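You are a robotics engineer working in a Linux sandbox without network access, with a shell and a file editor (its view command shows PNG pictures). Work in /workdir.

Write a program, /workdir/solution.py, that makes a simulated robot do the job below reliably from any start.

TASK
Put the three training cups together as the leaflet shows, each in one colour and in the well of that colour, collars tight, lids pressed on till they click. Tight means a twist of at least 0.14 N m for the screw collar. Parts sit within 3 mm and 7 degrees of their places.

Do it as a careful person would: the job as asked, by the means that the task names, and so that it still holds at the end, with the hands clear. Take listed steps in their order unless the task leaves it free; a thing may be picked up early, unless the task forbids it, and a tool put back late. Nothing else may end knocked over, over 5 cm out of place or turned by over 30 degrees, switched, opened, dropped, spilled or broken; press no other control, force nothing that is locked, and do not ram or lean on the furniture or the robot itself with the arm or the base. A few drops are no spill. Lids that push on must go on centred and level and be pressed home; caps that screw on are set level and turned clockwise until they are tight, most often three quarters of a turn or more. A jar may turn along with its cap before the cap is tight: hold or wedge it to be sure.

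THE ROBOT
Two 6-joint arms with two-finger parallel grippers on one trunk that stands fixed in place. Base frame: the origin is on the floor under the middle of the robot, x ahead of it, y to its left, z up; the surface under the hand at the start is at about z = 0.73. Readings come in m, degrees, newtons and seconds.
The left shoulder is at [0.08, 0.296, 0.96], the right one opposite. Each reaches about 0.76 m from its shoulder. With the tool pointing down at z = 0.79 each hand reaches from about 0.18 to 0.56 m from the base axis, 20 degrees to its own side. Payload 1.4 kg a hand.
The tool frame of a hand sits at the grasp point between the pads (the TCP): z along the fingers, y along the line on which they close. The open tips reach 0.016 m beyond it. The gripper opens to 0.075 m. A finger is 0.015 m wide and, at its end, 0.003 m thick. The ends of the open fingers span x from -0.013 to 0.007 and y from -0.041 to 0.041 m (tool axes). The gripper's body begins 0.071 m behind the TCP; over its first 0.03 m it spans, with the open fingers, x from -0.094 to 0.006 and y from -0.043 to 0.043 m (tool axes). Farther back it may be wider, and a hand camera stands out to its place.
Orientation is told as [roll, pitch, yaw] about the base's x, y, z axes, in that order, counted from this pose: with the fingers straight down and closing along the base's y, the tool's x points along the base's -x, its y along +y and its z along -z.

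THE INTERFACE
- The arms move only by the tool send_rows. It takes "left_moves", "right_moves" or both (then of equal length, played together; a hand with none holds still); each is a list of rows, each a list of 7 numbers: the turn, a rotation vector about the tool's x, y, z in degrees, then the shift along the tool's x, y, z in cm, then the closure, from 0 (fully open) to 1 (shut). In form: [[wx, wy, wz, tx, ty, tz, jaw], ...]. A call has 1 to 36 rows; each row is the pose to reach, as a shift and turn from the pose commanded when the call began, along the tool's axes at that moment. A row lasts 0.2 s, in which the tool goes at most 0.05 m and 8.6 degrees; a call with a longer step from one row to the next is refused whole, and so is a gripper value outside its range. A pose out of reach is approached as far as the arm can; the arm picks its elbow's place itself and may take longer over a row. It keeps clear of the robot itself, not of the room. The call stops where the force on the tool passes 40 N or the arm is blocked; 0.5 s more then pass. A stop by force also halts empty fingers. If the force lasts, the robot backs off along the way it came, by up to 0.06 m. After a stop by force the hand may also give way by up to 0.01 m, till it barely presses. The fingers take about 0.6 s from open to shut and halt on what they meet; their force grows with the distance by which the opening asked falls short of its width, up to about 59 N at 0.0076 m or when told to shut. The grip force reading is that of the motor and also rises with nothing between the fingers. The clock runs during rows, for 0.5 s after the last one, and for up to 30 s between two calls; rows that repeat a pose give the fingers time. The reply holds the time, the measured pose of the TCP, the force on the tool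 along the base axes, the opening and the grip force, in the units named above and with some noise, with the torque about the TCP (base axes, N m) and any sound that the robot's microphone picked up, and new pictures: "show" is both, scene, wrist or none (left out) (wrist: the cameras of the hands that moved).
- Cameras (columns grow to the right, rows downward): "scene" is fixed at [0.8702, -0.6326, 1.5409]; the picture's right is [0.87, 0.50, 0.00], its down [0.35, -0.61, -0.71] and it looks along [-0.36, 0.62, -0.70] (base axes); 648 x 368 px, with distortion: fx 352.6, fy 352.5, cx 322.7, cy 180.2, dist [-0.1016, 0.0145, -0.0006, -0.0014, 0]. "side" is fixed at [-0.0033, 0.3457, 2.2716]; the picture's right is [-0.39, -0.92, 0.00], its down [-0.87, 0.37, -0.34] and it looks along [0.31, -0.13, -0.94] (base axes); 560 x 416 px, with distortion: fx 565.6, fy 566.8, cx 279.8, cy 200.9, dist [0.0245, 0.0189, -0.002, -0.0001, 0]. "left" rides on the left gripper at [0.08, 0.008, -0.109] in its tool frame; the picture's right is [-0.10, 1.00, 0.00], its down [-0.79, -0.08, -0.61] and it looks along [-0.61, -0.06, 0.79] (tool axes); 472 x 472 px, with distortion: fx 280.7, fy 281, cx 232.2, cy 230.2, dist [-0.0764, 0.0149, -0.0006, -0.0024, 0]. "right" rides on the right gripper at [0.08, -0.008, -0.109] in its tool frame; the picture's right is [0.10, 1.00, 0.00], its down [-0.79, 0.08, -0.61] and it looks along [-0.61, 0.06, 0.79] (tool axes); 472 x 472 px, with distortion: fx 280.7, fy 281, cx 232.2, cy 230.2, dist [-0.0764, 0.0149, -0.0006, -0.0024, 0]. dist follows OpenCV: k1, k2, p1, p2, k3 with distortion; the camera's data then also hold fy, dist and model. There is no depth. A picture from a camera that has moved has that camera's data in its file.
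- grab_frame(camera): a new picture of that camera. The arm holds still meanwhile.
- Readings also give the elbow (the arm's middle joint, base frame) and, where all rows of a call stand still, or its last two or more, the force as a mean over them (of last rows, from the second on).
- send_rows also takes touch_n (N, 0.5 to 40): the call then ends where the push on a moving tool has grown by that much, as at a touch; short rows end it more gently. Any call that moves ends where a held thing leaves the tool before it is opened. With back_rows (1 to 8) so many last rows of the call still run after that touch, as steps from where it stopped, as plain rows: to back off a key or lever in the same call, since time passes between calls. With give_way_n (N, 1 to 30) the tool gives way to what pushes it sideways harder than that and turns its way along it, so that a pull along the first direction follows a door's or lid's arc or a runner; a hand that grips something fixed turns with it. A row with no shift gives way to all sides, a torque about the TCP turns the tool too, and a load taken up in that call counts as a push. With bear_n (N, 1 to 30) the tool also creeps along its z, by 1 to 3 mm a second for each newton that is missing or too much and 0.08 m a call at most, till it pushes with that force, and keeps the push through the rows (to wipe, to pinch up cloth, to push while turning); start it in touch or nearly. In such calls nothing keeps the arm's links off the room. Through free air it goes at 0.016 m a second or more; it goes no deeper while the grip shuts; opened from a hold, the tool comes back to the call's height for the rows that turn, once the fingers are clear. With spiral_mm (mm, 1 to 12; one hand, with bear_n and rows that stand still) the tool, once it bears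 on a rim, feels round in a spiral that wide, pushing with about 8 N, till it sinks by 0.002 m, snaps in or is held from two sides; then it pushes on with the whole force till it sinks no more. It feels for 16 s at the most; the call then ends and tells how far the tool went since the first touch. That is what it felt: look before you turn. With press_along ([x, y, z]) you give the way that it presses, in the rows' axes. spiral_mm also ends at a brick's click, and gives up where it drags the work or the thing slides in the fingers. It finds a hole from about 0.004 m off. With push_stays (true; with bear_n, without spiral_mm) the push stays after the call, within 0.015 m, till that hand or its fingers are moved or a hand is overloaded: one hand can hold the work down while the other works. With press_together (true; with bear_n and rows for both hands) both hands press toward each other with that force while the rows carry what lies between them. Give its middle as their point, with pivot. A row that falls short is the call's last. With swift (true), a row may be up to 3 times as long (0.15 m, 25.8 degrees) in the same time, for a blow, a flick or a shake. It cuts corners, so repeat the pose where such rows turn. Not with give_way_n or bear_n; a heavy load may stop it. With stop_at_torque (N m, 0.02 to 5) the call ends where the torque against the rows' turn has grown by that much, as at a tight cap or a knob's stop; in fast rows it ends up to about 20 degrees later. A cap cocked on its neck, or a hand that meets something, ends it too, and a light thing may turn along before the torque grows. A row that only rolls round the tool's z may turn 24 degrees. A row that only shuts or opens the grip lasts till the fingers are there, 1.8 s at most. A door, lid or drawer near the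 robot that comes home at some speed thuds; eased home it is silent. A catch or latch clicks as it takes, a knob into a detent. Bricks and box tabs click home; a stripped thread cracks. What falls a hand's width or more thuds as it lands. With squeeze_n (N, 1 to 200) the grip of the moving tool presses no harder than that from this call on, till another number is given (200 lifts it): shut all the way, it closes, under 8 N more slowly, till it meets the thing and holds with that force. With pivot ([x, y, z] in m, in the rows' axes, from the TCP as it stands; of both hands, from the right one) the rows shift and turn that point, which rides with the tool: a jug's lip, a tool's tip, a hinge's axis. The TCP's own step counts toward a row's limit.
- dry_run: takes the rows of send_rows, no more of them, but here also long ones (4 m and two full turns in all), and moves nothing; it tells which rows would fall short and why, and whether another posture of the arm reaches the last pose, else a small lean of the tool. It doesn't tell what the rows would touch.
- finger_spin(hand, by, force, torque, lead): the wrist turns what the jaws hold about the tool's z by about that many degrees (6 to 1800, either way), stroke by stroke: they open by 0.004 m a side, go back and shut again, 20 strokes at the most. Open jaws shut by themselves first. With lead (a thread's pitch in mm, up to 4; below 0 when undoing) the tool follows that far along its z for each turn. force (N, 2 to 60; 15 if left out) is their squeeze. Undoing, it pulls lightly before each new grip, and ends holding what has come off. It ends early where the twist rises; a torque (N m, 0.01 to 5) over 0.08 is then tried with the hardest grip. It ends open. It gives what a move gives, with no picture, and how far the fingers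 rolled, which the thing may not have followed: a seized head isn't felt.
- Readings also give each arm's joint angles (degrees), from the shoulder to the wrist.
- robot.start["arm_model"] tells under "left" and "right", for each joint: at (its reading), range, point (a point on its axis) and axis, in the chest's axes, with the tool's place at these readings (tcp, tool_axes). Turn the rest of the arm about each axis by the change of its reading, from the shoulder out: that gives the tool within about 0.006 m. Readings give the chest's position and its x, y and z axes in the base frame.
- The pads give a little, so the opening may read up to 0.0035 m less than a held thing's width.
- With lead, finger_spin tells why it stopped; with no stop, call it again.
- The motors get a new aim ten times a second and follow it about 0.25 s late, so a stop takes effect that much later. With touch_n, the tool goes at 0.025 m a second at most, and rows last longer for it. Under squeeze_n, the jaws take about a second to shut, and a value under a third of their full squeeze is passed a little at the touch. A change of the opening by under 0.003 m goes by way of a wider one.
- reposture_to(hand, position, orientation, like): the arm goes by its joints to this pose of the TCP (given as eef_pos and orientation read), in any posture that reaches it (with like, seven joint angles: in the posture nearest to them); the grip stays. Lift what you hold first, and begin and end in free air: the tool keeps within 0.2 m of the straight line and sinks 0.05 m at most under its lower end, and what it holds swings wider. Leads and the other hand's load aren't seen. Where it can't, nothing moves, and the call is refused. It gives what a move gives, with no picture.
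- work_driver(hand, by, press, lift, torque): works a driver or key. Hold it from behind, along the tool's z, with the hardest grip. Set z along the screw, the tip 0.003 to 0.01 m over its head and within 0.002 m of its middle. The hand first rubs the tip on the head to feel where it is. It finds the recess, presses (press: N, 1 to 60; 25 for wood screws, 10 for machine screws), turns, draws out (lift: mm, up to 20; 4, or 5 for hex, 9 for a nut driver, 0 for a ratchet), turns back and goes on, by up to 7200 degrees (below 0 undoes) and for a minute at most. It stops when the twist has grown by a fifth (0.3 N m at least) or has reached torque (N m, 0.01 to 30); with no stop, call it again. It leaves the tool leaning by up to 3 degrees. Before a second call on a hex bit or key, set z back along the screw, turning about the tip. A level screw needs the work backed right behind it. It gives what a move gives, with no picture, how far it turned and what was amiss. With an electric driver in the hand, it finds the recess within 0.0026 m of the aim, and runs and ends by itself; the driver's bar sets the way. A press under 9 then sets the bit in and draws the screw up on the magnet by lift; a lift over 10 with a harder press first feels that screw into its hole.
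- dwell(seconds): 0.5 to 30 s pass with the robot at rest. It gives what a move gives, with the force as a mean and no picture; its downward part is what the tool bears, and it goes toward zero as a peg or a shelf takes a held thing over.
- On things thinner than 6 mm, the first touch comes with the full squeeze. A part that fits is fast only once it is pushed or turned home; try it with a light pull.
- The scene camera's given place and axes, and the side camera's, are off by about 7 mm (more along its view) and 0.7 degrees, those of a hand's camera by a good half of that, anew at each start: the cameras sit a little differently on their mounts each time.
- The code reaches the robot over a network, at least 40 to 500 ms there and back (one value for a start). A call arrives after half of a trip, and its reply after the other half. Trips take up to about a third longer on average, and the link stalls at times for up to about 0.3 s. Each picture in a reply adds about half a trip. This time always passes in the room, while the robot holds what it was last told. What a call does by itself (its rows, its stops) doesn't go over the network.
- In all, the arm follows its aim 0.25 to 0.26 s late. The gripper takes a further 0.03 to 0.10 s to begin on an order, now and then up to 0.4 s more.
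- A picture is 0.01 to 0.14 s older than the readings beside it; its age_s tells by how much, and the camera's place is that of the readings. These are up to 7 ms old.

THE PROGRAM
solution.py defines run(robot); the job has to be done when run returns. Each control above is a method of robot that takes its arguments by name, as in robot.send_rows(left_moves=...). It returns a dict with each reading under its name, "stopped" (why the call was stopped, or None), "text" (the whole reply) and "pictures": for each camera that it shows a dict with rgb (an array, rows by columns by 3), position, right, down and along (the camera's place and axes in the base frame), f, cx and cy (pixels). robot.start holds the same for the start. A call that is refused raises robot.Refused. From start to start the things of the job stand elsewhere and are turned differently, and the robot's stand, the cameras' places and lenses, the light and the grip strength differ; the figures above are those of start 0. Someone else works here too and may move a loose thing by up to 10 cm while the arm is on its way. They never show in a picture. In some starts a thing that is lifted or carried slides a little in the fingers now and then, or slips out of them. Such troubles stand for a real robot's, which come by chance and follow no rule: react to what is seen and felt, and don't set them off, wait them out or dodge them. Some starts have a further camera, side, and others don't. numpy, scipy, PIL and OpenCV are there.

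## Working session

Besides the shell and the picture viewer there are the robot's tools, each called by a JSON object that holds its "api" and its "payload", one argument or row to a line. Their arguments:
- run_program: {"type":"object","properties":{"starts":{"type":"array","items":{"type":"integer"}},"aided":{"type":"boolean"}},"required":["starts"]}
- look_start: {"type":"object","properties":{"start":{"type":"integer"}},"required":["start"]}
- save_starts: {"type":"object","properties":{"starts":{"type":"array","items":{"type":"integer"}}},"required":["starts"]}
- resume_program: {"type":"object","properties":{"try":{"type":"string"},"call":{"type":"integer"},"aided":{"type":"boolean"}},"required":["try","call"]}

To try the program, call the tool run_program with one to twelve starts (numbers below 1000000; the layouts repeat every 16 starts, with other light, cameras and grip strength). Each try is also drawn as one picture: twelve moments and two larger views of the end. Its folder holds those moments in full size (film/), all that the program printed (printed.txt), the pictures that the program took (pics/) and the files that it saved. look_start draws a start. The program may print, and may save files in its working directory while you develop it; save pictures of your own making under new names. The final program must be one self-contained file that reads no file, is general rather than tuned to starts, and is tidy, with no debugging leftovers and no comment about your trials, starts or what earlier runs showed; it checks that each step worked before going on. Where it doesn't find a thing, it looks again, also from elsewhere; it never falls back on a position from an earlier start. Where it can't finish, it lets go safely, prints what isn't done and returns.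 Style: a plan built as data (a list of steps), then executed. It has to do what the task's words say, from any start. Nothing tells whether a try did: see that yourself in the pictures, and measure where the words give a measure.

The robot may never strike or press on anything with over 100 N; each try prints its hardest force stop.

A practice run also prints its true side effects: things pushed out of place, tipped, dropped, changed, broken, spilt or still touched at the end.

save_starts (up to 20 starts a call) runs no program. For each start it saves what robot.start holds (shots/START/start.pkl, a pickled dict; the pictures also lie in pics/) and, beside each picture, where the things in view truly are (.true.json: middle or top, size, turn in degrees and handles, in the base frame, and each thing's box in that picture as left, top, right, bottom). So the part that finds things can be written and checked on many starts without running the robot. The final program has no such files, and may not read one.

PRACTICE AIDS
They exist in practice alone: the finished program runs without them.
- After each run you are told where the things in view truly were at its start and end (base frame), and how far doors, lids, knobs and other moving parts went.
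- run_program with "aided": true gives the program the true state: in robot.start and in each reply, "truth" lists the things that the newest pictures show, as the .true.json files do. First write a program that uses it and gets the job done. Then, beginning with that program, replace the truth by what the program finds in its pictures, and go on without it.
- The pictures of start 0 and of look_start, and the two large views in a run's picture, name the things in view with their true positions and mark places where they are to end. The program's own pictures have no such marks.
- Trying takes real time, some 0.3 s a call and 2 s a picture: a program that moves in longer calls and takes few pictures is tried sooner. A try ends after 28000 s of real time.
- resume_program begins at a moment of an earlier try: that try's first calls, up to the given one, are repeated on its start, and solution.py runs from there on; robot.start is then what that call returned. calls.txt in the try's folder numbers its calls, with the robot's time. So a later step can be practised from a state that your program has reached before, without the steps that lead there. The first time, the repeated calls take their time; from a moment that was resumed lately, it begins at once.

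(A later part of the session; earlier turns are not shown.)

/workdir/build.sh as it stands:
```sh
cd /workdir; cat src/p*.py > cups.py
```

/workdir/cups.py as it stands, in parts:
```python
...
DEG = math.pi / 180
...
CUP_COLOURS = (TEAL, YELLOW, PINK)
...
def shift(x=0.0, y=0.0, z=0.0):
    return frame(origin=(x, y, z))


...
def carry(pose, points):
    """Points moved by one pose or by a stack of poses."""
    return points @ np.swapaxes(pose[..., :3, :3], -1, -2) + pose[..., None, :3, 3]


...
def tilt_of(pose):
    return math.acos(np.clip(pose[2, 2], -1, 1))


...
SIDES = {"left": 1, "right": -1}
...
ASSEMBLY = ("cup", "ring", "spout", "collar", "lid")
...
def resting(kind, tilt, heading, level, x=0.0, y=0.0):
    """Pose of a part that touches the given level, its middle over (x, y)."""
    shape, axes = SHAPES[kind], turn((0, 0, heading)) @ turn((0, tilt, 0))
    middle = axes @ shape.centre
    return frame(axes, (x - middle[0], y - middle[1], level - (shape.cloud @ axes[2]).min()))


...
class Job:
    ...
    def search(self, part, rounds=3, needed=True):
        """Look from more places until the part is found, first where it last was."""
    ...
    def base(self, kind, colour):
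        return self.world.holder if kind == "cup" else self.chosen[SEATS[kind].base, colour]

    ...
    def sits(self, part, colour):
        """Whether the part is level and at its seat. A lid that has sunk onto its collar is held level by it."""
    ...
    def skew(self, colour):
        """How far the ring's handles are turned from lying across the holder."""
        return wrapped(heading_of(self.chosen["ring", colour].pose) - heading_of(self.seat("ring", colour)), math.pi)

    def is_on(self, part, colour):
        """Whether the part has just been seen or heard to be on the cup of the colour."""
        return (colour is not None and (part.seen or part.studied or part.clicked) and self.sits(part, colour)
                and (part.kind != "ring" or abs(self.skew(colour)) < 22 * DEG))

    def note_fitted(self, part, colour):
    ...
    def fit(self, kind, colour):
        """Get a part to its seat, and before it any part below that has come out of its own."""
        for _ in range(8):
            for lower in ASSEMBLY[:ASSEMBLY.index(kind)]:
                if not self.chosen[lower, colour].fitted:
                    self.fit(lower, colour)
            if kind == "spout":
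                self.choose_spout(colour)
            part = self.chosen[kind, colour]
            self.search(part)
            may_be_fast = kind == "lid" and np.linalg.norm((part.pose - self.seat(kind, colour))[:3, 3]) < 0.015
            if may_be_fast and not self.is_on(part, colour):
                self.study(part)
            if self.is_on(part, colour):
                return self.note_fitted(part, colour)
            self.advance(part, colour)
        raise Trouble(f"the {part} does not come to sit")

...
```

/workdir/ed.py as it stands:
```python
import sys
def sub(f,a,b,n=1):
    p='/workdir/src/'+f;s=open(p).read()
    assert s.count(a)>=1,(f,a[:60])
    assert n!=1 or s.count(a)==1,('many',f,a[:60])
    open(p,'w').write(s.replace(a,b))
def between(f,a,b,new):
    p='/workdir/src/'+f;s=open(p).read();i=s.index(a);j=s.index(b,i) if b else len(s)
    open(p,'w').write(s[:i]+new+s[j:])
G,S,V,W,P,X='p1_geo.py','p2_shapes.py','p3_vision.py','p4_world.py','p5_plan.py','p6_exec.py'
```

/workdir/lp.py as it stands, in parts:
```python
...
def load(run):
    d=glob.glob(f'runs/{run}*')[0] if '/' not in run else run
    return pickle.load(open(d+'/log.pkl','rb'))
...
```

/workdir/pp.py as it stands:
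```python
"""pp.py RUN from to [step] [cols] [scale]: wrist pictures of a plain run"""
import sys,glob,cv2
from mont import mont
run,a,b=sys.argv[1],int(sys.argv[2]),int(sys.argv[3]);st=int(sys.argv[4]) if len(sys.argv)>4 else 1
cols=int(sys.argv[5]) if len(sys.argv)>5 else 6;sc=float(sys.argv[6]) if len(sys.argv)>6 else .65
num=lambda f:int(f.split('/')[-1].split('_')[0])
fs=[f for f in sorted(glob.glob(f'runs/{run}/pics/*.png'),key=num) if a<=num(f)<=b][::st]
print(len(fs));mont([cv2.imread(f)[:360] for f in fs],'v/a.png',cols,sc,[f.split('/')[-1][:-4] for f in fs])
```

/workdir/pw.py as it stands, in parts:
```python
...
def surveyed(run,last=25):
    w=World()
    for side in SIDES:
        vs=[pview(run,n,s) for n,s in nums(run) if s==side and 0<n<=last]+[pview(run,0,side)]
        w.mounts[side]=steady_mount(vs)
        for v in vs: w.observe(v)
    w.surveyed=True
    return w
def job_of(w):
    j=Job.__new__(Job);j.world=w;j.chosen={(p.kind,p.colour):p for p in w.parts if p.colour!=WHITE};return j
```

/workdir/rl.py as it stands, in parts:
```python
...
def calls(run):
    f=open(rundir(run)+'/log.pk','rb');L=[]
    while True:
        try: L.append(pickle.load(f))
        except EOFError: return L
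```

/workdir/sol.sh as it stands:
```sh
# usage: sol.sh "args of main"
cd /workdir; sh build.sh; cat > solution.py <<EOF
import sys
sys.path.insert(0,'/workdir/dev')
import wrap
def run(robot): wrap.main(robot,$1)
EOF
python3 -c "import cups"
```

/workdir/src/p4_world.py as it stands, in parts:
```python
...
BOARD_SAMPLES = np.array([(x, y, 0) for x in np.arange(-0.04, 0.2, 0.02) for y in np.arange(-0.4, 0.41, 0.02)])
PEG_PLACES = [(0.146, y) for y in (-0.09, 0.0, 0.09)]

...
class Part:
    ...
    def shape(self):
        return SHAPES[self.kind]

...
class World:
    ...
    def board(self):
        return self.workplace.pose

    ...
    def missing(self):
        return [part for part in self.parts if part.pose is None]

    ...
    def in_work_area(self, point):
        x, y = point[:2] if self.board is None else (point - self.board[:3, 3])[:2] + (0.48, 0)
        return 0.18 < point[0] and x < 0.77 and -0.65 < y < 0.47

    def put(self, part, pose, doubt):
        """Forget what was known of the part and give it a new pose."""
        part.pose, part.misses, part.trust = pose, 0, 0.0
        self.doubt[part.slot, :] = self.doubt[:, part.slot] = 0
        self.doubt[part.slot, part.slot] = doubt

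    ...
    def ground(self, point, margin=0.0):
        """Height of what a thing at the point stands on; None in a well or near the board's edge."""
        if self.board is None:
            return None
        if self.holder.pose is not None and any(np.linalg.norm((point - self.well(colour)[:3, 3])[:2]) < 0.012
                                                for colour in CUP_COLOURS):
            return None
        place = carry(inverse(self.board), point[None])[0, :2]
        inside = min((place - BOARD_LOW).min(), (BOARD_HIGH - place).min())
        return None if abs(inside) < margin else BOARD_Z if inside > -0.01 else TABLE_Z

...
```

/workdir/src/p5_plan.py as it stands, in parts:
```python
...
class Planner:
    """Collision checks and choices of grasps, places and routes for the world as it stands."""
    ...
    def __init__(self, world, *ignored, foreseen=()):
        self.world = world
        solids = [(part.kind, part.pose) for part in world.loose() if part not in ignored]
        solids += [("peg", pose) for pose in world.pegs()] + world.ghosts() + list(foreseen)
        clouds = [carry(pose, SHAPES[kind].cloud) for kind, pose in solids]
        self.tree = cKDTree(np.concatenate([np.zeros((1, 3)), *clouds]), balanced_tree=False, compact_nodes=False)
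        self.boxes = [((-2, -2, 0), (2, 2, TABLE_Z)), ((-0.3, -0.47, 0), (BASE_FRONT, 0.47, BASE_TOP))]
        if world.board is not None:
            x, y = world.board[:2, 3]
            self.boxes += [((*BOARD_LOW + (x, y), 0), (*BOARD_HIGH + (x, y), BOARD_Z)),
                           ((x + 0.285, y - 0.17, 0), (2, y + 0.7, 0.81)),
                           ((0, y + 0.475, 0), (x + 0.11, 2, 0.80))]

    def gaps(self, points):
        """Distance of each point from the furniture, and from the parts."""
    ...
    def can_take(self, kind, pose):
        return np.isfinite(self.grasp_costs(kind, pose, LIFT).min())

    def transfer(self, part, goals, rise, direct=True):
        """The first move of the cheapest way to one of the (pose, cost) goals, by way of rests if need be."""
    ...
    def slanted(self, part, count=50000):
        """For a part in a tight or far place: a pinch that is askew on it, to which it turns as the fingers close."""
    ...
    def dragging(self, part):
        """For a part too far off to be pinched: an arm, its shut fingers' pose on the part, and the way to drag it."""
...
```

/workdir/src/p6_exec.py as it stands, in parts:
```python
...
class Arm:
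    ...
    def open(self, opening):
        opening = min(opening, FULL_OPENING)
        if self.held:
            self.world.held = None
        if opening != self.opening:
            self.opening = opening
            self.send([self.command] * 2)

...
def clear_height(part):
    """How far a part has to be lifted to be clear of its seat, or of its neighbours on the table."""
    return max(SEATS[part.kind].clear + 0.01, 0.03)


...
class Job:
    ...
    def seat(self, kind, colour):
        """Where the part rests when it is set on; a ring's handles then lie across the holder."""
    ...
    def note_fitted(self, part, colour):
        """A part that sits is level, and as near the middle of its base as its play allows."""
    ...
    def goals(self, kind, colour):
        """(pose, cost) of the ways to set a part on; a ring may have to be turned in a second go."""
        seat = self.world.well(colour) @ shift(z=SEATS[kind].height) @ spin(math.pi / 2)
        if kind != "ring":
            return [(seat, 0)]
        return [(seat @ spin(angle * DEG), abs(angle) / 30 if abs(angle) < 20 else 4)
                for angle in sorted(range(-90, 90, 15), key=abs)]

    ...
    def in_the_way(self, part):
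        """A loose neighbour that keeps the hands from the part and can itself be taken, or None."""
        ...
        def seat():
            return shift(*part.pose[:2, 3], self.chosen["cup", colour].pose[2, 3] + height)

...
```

```bash
cd /workdir; export OMP_NUM_THREADS=1; nproc; cat > s44.py <<'E'
from pw import *
def decide(j,p,c):
    w=j.world;pl=Planner(w,p)
    if pl.can_take(p.kind,p.pose): return 'take'
    b=j.in_the_way(p)
    if b: return 'blocker'
    if pl.slanted(p): return 'slant'
    try: pl.dragging(p);return 'drag'
    except Trouble: return 'NONE'
if __name__=='__main__':
    w=pickle.load(open('v/w107.pk','rb'));j=job_of(w);p=j.chosen['collar',1]
    print(decide(j,p,1));j.chosen['lid',0].pose=None;print(decide(j,p,1))
    t=Planner(w,p).transfer(p,j.goals('collar',1),clear_height(p));print(t and (t.side,t.cost,t.rest is not None))
E
python3 s44.py
cat > s45.py <<'E'
from s44 import *
import sys,multiprocessing as mp,time
def one(s):
    cv2.setNumThreads(1)
    try: w0=pickle.load(open(f'v/ws{s}.pk','rb'))
    except FileNotFoundError: w0=surveyed(f'039_start{s}');pickle.dump(w0,open(f'v/ws{s}.pk','wb'))
    rng=np.random.default_rng(s);out=[];t0=time.time()
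    while time.time()-t0<float(sys.argv[1]):
        w=pickle.loads(pickle.dumps(w0));j=job_of(w);sp=[p for p in w.parts if p.kind=='spout']
        for c in CUP_COLOURS: j.chosen['spout',c]=sp[c]
        k,c=ASSEMBLY[rng.integers(5)],int(rng.integers(3));p=j.chosen[k,c]
        if p.pose is None: continue
        for kk in ASSEMBLY:
            for cc in CUP_COLOURS:
                if (ASSEMBLY.index(kk),cc)<(ASSEMBLY.index(k),c):
                    q=j.chosen[kk,cc];q.pose=j.seat(kk,cc);j.note_fitted(q,cc)
        a=rng.uniform(0,6.283);m=p.middle+rng.uniform(.04,.1)*np.array([math.cos(a),math.sin(a),0]);g=w.ground(m,.027)
        if g is None: continue
        t=tilt_of(p.pose);t=0 if t<30*DEG else 65*DEG if k=='ring' else 90*DEG
        p.pose=resting(k,t,rng.uniform(0,6.283),g,*m[:2]);cl=carry(p.pose,p.shape.cloud);r=cl-w.board[:3,3]
        if Planner(w,p).gaps(cl)[1].min()<.004 or ((r[:,0]>.295)&(r[:,1]>-.15)).any() or ((r[:,0]<.1)&(r[:,1]>.49)).any(): continue
        d=decide(j,p,c);out.append((d,s,k,np.round(m[:2],3).tolist(),np.round((m-w.board[:3,3])[:2],3).tolist(),bool(w.in_work_area(m))))
        if d=='NONE': pickle.dump((w,p.index),open(f'v/none_{s}_{len(out)}.pk','wb'))
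    return out
with mp.Pool(4) as P: R=sum(P.map(one,range(100,112),1),[])
print(len(R),Counter((r[0],r[5]) for r in R))
for r in R:
    if r[0]=='NONE' or not r[5]: print(r)
E
rm -f v/none_*; time python3 s45.py 60 | head -50
```

```text
1
drag
drag
None
2412 Counter({('take', True): 2297, ('slant', True): 33, ('NONE', False): 32, ('NONE', True): 22, ('drag', True): 7, ('drag', False): 6, ('blocker', True): 5, ('take', False): 5, ('slant', False): 4, ('blocker', False): 1})
('NONE', 100, 'ring', [0.712, 0.135], [0.256, 0.092], True)
('NONE', 101, 'lid', [0.758, -0.24], [0.299, -0.179], False)
('drag', 101, 'lid', [0.767, -0.271], [0.307, -0.21], False)
('NONE', 101, 'lid', [0.785, -0.245], [0.326, -0.184], False)
('NONE', 102, 'collar', [0.781, -0.41], [0.331, -0.347], False)
('NONE', 102, 'collar', [0.749, -0.326], [0.299, -0.263], False)
('NONE', 102, 'spout', [0.715, -0.061], [0.265, 0.002], True)
('NONE', 102, 'collar', [0.765, -0.391], [0.315, -0.327], False)
('NONE', 102, 'spout', [0.719, -0.078], [0.269, -0.015], True)
('blocker', 102, 'lid', [0.747, -0.282], [0.297, -0.219], False)
('NONE', 102, 'collar', [0.766, -0.392], [0.316, -0.329], False)
('NONE', 103, 'lid', [0.758, -0.173], [0.305, -0.213], False)
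('slant', 103, 'lid', [0.75, -0.278], [0.297, -0.318], False)
('NONE', 103, 'lid', [0.765, -0.337], [0.312, -0.377], False)
('NONE', 103, 'lid', [0.762, -0.152], [0.309, -0.192], False)
('NONE', 103, 'lid', [0.782, -0.209], [0.329, -0.249], False)
('NONE', 103, 'lid', [0.758, -0.316], [0.305, -0.356], False)
('NONE', 103, 'lid', [0.745, -0.199], [0.292, -0.239], False)
('NONE', 103, 'lid', [0.785, -0.172], [0.332, -0.212], False)
('NONE', 104, 'collar', [0.773, -0.221], [0.317, -0.264], False)
('NONE', 104, 'collar', [0.761, -0.195], [0.305, -0.238], False)
('drag', 104, 'collar', [0.767, -0.256], [0.311, -0.3], False)
('drag', 104, 'collar', [0.763, -0.302], [0.307, -0.345], False)
('NONE', 104, 'collar', [0.796, -0.249], [0.34, -0.293], False)
('NONE', 104, 'collar', [0.778, -0.276], [0.322, -0.319], False)
('NONE', 104, 'collar', [0.754, -0.182], [0.298, -0.226], False)
('NONE', 105, 'lid', [0.725, -0.076], [0.268, -0.215], True)
('NONE', 105, 'lid', [0.731, -0.085], [0.274, -0.224], True)
('NONE', 105, 'lid', [0.735, -0.096], [0.278, -0.235], True)
('NONE', 106, 'lid', [0.76, -0.206], [0.25, -0.344], True)
('NONE', 106, 'ring', [0.674, 0.132], [0.164, -0.006], True)
('drag', 107, 'collar', [0.756, -0.146], [0.293, -0.243], False)
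('slant', 107, 'lid', [0.766, -0.255], [0.303, -0.353], False)
('drag', 107, 'collar', [0.754, -0.095], [0.292, -0.193], False)
('NONE', 107, 'lid', [0.776, -0.199], [0.313, -0.296], False)
('take', 107, 'lid', [0.758, -0.31], [0.295, -0.407], False)
('slant', 107, 'lid', [0.765, -0.265], [0.302, -0.362], False)
('NONE', 107, 'lid', [0.782, -0.267], [0.319, -0.365], False)
('NONE', 107, 'lid', [0.77, -0.175], [0.307, -0.272], False)
('NONE', 108, 'spout', [0.635, -0.002], [0.178, -0.04], True)
('take', 108, 'spout', [0.763, -0.33], [0.305, -0.368], False)
('take', 108, 'spout', [0.76, -0.365], [0.302, -0.403], False)
('take', 108, 'spout', [0.748, -0.285], [0.29, -0.324], False)
('take', 108, 'spout', [0.761, -0.381], [0.303, -0.42], False)
('NONE', 108, 'spout', [0.784, -0.299], [0.326, -0.337], False)
('slant', 108, 'spout', [0.769, -0.331], [0.311, -0.37], False)
('NONE', 108, 'spout', [0.728, -0.042], [0.27, -0.081], True)
('drag', 109, 'collar', [0.754, -0.313], [0.302, -0.347], False)
('NONE', 109, 'lid', [0.788, -0.147], [0.335, -0.181], False)
real	3m25.839s
user	6m43.062s
sys	0m0.978s
```

```bash
cd /workdir; export OMP_NUM_THREADS=1
python3 - <<'E'
from ed import *
sub(W,"""        x, y = point[:2] if self.board is None else (point - self.board[:3, 3])[:2] + (0.48, 0)
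        return 0.18 < point[0] and x < 0.77 and -0.65 < y < 0.47
""","""        if self.board is None:
            return 0.18 < point[0] < 0.77 and -0.65 < point[1] < 0.47
        x, y = (point - self.board[:3, 3])[:2]
        return point[0] > 0.18 and x < (0.29 if y > BASKET_CORNER[1] else 0.35) and -0.65 < y < 0.47
""")
sub(W,"""PEG_PLACES =""","""BASKET_CORNER = np.array([0.285, -0.17])
PEG_PLACES =""")
sub(P,"((x + 0.285, y - 0.17, 0), (2, y + 0.7, 0.81))","((*BASKET_CORNER + (x, y), 0), (2, y + 0.7, 0.81))")
E
sh build.sh
cat > s46.py <<'E'
from s44 import *
def call_of(run,pic):
    n=0
    for l in open(f'runs/{run}/calls.txt'):
        n+=1+('reposture' in l)
        if n==pic: return l
print(call_of('039_start111',634),call_of('039_start107',352))
for name,first in (('107',13),('111',17)):
    w=pickle.load(open(f'v/w{name}.pk','rb'));j=job_of(w);sp=[p for p in w.parts if p.kind=='spout']
    for c in CUP_COLOURS: j.chosen['spout',c]=sp[c]
    for p in w.parts: p.seen=None
    print([str(p) for p in w.missing()])
    pickle.dump((first,0,w,{s:dict(adrift=True) for s in SIDES},j.chosen),open(f'v/snap{name}.pk','wb'))
w=pickle.load(open('v/w107.pk','rb'));j=job_of(w);p=j.chosen['collar',1]
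s,h,way=Planner(w,p).dragging(p);print(way*1000);p.pose=shift(*way)@p.pose;print(decide(j,p,1))
E
python3 s46.py; sh sol.sh "resume='/workdir/v/snap107.pk',stop=14,cap=150"
```

```text
630 1646.0 s send_rows
 351 882.5 s send_rows

[]
[]
[-31.5 -15.3  -0. ]
blocker
```

```bash
cd /workdir; awk '$1>283 && $1<325 {printf "%s:%.1f ", $1,$2-p} {p=$2}' runs/039_start107/calls.txt
```

```text
284:2.4 285:0.9 286:2.9 287:1.4 288:1.5 289:3.6 290:1.4 291:1.3 292:3.4 293:2.4 294:0.9 295:2.6 296:4.8 297:1.2 298:5.7 299:0.9 300:2.8 301:1.1 302:0.9 303:3.2 304:0.8 305:5.0 306:2.9 307:0.8 308:3.2 309:0.8 310:4.9 311:2.9 312:0.9 313:3.2 314:0.8 315:5.1 316:5.0 317:1.0 318:6.1 319:0.9 320:4.8 321:2.6 322:2.3 323:0.8 324:4.1 
```

{"api": "resume_program", "payload": {
  "try": "039_start107",
  "call": 304,
  "aided": true
}}

```text
start 107: the program ran to its end; ended at 948 s after 77 calls; force stops 0; side effects: none; picture: runs/040_start107/film.png
truly, at the start (base frame, m): training cup middle [0.57, 0.272, 0.79], turned 5.0 degrees; handle ring middle [0.6, 0.0, 0.771], turned -90.0 degrees; drinking spout middle [0.519, -0.36, 0.751], turned 170.0 degrees; training cup middle [0.531, 0.47, 0.79], turned -127.0 degrees; handle ring middle [0.6, 0.18, 0.771], turned -90.0 degrees; drinking spout middle [0.62, -0.367, 0.749], turned 62.0 degrees; training cup middle [0.487, 0.308, 0.79], turned -33.0 degrees; handle ring middle [0.6, 0.09, 0.771], turned -90.0 degrees; drinking spout middle [0.35, -0.3, 0.749], turned 63.0 degrees; screw collar middle [0.499, -0.273, 0.753], turned -79.0 degrees; cup lid middle [0.685, -0.241, 0.756], turned -92.0 degrees; screw collar middle [0.687, -0.128, 0.75], turned 72.0 degrees; cup lid middle [0.376, -0.19,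 0.754], turned -127.0 degrees; screw collar middle [0.353, -0.094, 0.742], turned 128.0 degrees; cup lid middle [0.519, -0.185, 0.758], turned -29.0 degrees; cup holder middle [0.455, 0.09, 0.754], turned -90.0 degrees
truly, at the end (base frame, m): training cup middle [0.456, 0.185, 0.797], turned -8.0 degrees; handle ring middle [0.456, 0.185, 0.802], turned -90.0 degrees; drinking spout middle [0.455, 0.091, 0.859], turned -128.0 degrees; training cup middle [0.455, 0.09, 0.797], turned 176.0 degrees; handle ring middle [0.456, 0.09, 0.802], turned -90.0 degrees; drinking spout middle [0.457, -0.004, 0.859], turned 118.0 degrees; training cup middle [0.456, -0.005, 0.797], turned -61.0 degrees; handle ring middle [0.457, -0.005, 0.802], turned -90.0 degrees; drinking spout middle [0.456, 0.185, 0.859], turned 119.0 degrees; screw collar middle [0.456, 0.185, 0.845], turned -66.0 degrees; cup lid middle [0.322, 0.022, 0.747], turned -51.0 degrees; screw collar middle [0.455, 0.09, 0.851], turned -164.0 degrees; cup lid middle [0.375, -0.19, 0.754], turned -127.0 degrees; screw collar middle [0.353, -0.094, 0.742], turned 128.0 degrees; cup lid middle [0.516, -0.186, 0.758], turned -29.0 degrees; cup holder middle [0.455, 0.09, 0.754], turned -90.0 degrees
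```

```bash
cd /workdir; grep -v "creep\|travel\|regain" runs/040_*/out.txt | cut -c1-150 | head -36
```

```text
0 757s ===== 13 set the collar on the yellow cup real 699 cpu 1
0 757s  NOPLAN yellow collar [749.9 -166.6 729.9] t0.1 h1 UNSEEN err[12.9 9.4 0.4] T0 Y67.0
5 764s   look r | yellow collar [750.4 -165.9 729.4] t0.4 h1 q0.76/94 err[13.5 10.0 -0.1] T0 Y67.0 | yellow cup [462.9 97.4 748.3] t0.0 h1 UNSEEN err[
7 768s   look r | yellow collar [749.6 -166.4 729.8] t0.4 h-0 q0.75/113 err[12.7 9.6 0.3] T0 Y67.0 | yellow cup [462.8 97.5 748.3] t0.0 h1 UNSEEN err[
7 768s  NOPLAN yellow collar [749.6 -166.4 729.8] t0.4 h-0 q0.75/113 err[12.7 9.6 0.3] T0 Y67.0
7 768s  NOPLAN yellow collar [749.6 -166.4 729.8] t0.4 h-0 q0.75/113 err[12.7 9.6 0.3] T0 Y67.0
10 782s   look r | yellow collar [749.3 -166.4 729.9] t0.4 h-1 q0.82/165 err[12.4 9.6 0.4] T0 Y67.0 | yellow cup [463.0 97.6 748.3] t0.0 h1 UNSEEN err
16 798s   look r +yellow collar | yellow collar [716.9 -172.4 730.0] t0.0 h3 q0.73/117 err[12.9 9.6 0.5] T0 Y73.0 | yellow cup [463.0 97.6 748.3] t0.0
16 798s  NOPLAN yellow collar [716.9 -172.4 730.0] t0.0 h3 q0.73/117 err[12.9 9.6 0.5] T0 Y73.0
18 801s   look r | yellow collar [716.6 -172.0 729.7] t0.3 h1 q0.74/91 err[12.6 10.0 0.2] T0 Y73.0 | yellow cup [463.0 97.6 748.3] t0.0 h1 UNSEEN err[
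20 805s   look r | yellow collar [716.1 -172.5 730.0] t0.4 h0 q0.71/115 err[12.2 9.6 0.5] T0 Y73.0 | yellow cup [462.9 97.5 748.3] t0.0 h1 UNSEEN err[
20 805s  NOPLAN yellow collar [716.1 -172.5 730.0] t0.4 h0 q0.71/115 err[12.2 9.6 0.5] T0 Y73.0
20 805s PRINT moving away teal lid
20 805s  plan t teal lid [691.9 -231.7 739.7] t21.6 h11 q0.85/80 err[13.4 9.4 -0.0] T22 Y-92.0 r [691.4 -235.5 759.8] q[ 18  67 -12] d0.494 lean46 b65
22 811s   look r | teal lid [691.8 -231.8 739.7] t21.6 h11 q0.91/76 err[13.3 9.2 -0.0] T22 Y-92.0
25 821s     closed 49.0
27 823s   look r | teal lid [688.7 -231.1 759.6] t22.1 h11 q0.86/86 err[13.2 10.9 0.8] T22 Y-91.0 grip [-1.0 0.0 1.1] [-0.1 -0.6 -0.1] w49.0
27 823s  placing r [325.6 22.3 760.3] q[-28  82  -8] d0.263 lean44
29 832s   look r | teal lid [329.2 28.9 761.9] t19.6 h46 q0.82/79 err[10.1 7.0 0.4] T20 Y-56.0 grip [-1.1 -0.0 1.5] [0.2 -0.5 -0.0] w49.0
30 836s     let go
33 840s   look r | teal lid [330.1 27.6 730.1] t0.1 h44 q0.92/80 err[8.1 5.6 0.6] T0 Y-51.0
33 840s  plan t yellow collar [712.0 -169.8 729.3] t26.3 h2 UNSEEN err[13.5 12.3 -1.5] T0 Y73.0 r [711.5 -170.0 748.7] q[24 97  8] d0.512 lean44 b70 w
36 849s   look r | yellow collar [712.0 -169.8 729.3] t26.3 h2 UNSEEN err[13.5 12.3 -1.5] T0 Y73.0 | yellow cup [463.5 97.2 748.2] t0.1 h1 UNSEEN err[
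39 858s     closed 51.7
41 861s   look r | yellow collar [707.2 -170.6 764.9] t27.6 h2 UNSEEN err[14.0 9.6 -1.0] T1 Y73.0 | yellow cup [463.5 97.2 748.2] t0.1 h1 UNSEEN err[7
41 861s  placing r [456.2 93.2 855.8] q[-40 108   7] d0.334 lean70
43 868s   look r | yellow collar [465.5 97.4 905.0] t6.9 h24 q0.42/95 err[10.7 9.3 -0.6] T27 Y104.0 | yellow cup [463.4 97.1 748.4] t0.1 h1 UNSEEN err
45 873s   look r | yellow collar [461.4 97.9 885.8] t0.1 h31 UNSEEN err[10.5 9.9 -0.7] T33 Y112.0 | yellow cup [463.5 96.9 748.3] t0.1 h1 UNSEEN err[7
47 876s   look r | yellow collar [462.6 96.5 882.2] t0.5 h31 UNSEEN err[10.6 9.6 -0.3] T33 Y112.0 | yellow cup [463.4 97.2 748.4] t0.1 h1 q0.89/37 err
49 880s   look r | yellow collar [462.7 96.4 883.6] t0.3 h31 UNSEEN err[10.7 9.5 -0.9] T33 Y112.0 | yellow cup [463.4 97.3 748.3] t0.1 h1 q0.87/39 err
49 880s PRINT set the collar on the yellow cup: the yellow collar cannot be lined up with its seat
50 882s PRINT put aside yellow collar
50 882s  placing r [324.7 149.7 766.2] q[ 34 111 -64] d0.453 lean26
52 890s   look r | yellow collar [340.2 144.8 781.7] t90.6 h135 q0.45/96 err[8.4 7.7 -4.4] T59 Y-150.0 | yellow cup [463.4 97.2 748.4] t0.1 h1 UNSEEN 
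53 893s     let go
56 897s   look r ~yellow collar | yellow collar [356.6 138.6 730.1] t0.0 h3 q0.81/162 err[6.6 7.6 0.6] T0 Y-163.0 | yellow cup [463.4 97.2 748.3] t0.1
```

```bash
cd /workdir; export OMP_NUM_THREADS=1; python3 - <<'E'
from ed import *
sub(W,"        part.pose, part.misses, part.trust = pose, 0, 0.0\n","        part.pose, part.misses, part.trust, part.studied = pose, 0, 0.0, False\n")
E
sh sol.sh "resume='/workdir/v/snap111.pk',stop=21,cap=150"; python3 pp.py 039_start110 150 330 4 7 0.45
```

```text
14
```

{"api": "resume_program", "payload": {
  "try": "039_start111",
  "call": 573,
  "aided": true
}}

```text
start 111: the program ran to its end; ended at 1640 s after 50 calls; force stops 0; side effects: none; picture: runs/041_start111/film.png
truly, at the start (base frame, m): training cup middle [0.407, 0.455, 0.779], turned 17.0 degrees; handle ring middle [0.645, -0.075, 0.77], turned 72.0 degrees; drinking spout middle [0.399, -0.089, 0.749], turned 96.0 degrees; training cup middle [0.404, 0.127, 0.779], turned 146.0 degrees; handle ring middle [0.618, 0.371, 0.77], turned -154.0 degrees; drinking spout middle [0.513, -0.174, 0.76], turned -6.0 degrees; training cup middle [0.509, 0.408, 0.79], turned -125.0 degrees; handle ring middle [0.65, 0.09, 0.771], turned -90.0 degrees; drinking spout middle [0.453, -0.154, 0.76], turned 4.0 degrees; screw collar middle [0.393, 0.031, 0.742], turned 125.0 degrees; cup lid middle [0.455, -0.359, 0.753], turned -26.0 degrees; screw collar middle [0.585, -0.239, 0.753], turned 150.0 degrees; cup lid middle [0.546, -0.379, 0.747], turned 118.0 degrees; screw collar middle [0.734, -0.287, 0.751], turned -142.0 degrees; cup lid middle [0.709, -0.193, 0.758], turned -35.0 degrees; cup holder middle [0.505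, 0.09, 0.754], turned -90.0 degrees
truly, at the end (base frame, m): training cup middle [0.504, 0.184, 0.797], turned -24.0 degrees; handle ring middle [0.504, 0.184, 0.802], turned -90.0 degrees; drinking spout middle [0.504, 0.184, 0.859], turned 141.0 degrees; training cup middle [0.504, 0.09, 0.797], turned 152.0 degrees; handle ring middle [0.504, 0.09, 0.802], turned -90.0 degrees; drinking spout middle [0.505, -0.004, 0.859], turned 13.0 degrees; training cup middle [0.505, -0.004, 0.797], turned -157.0 degrees; handle ring middle [0.504, -0.004, 0.802], turned -91.0 degrees; drinking spout middle [0.503, 0.09, 0.859], turned 17.0 degrees; screw collar middle [0.504, 0.184, 0.845], turned 97.0 degrees; cup lid middle [0.504, 0.184, 0.869], turned 38.0 degrees; screw collar middle [0.504, 0.09, 0.845], turned 140.0 degrees; cup lid middle [0.504, 0.09, 0.869], turned -174.0 degrees; screw collar middle [0.505, -0.004, 0.845], turned -166.0 degrees; cup lid middle [0.709, -0.193, 0.758], turned -35.0 degrees; cup holder middle [0.505, 0.09, 0.754], turned -90.0 degrees
```

```bash
cd /workdir; grep -v "creep\|travel\|regain" runs/041_*/out.txt | cut -c1-120 | head -16; grep "PRINT\|heard" runs/041_*/out.txt
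```

```text
0 1514s ===== 17 set the lid on the teal cup real 1524 cpu 1
5 1528s   look l | teal lid [501.1 181.4 856.1] t1.5 h86 q0.79/54 err[-3.4 -2.6 3.6] T0 Y41.0 | teal collar [504.6 179.7
7 1532s   look l | teal lid [502.6 179.7 852.3] t3.8 h92 q0.72/59 err[-1.3 -4.7 -0.2] T0 Y41.0 | teal collar [504.6 179.
7 1532s ===== 18 press the teal lid till it clicks real 1536 cpu 1
7 1532s  stroke left [15.0 -20.0 -20.0]
9 1536s   look l | teal lid [504.6 178.9 851.9] t0.0 h92 q0.72/58 err[-0.4 -5.1 -0.6] T0 Y41.0 | teal collar [504.6 179.
11 1543s     closed 48.5
12 1546s    !! heard: snap
13 1548s     let go
16 1553s   look l | teal lid [503.4 179.0 850.6] t3.5 h91 q0.74/60 err[0.1 -4.2 -0.9] T0 Y38.0 | teal collar [504.3 179.
16 1553s ===== 19 set the lid on the yellow cup real 1557 cpu 2
16 1553s  plan t yellow lid [542.8 -385.5 730.2] t0.1 h4 UNSEEN err[-3.2 -6.6 0.7] T0 Y118.0 r [536.6 -382.5 757.1] q[ -
20 1563s   look r | yellow lid [543.0 -385.0 730.3] t0.1 h3 q0.74/80 err[-3.0 -6.0 0.8] T0 Y118.0 | yellow collar [504.5
24 1576s     closed 48.8
26 1578s   look r | yellow lid [539.7 -384.8 756.5] t0.9 h4 q0.49/59 err[-3.1 -7.6 -0.0] T1 Y119.0 | yellow collar [504.
26 1578s  placing r [498.1 79.9 883.2] q[27 87 -3] d0.462 lean40
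12 1546s    !! heard: snap
46 1632s    !! heard: snap
```

View /workdir/v/a.png

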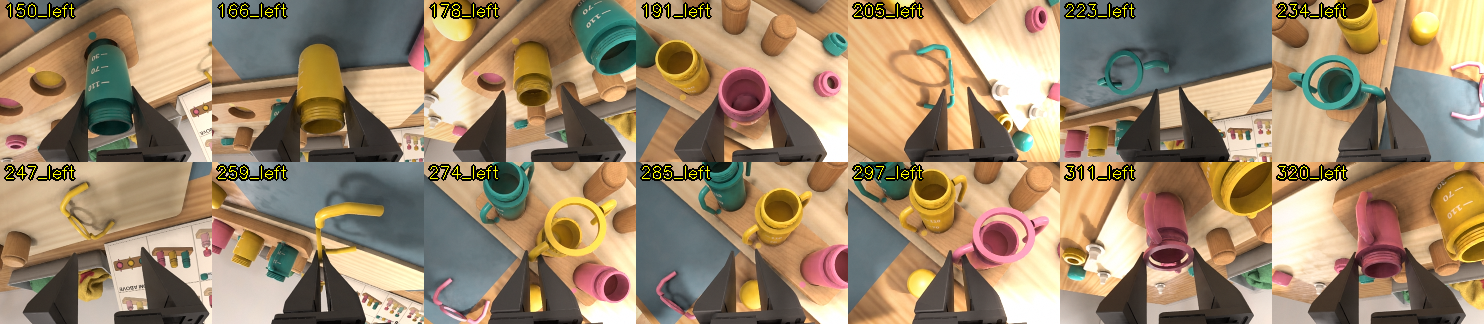

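```bash
cd /workdir; export OMP_NUM_THREADS=1; python3 - <<'E'
from ed import *
sub(X,"""        return (colour is not None and (part.seen or part.studied or part.clicked) and self.sits(part, colour)
                and (part.kind != "ring" or abs(self.skew(colour)) < 22 * DEG))
""","""        if colour is None or self.base(part.kind, colour).pose is None:
            return False
        return ((part.seen or part.studied or part.clicked) and self.sits(part, colour)
                and (part.kind != "ring" or abs(self.skew(colour)) < 22 * DEG))
""")
sub(X,"""            part = self.chosen[kind, colour]
            self.search(part)
            may_be_fast = kind == "lid" and np.linalg.norm((part.pose - self.seat(kind, colour))[:3, 3]) < 0.015
""","""            part, seat = self.chosen[kind, colour], self.seat(kind, colour)
            self.search(part)
            may_be_fast = kind == "lid" and np.linalg.norm((part.pose - seat)[:3, 3]) < 0.015
""")
E
sh build.sh; awk 'length>120' cups.py; cp cups.py solution.py; cp cups.py cups_042.py; python3 -c "import solution"; diff cups_038.py cups.py | grep -c '^[<>]'
```

```text
65
```

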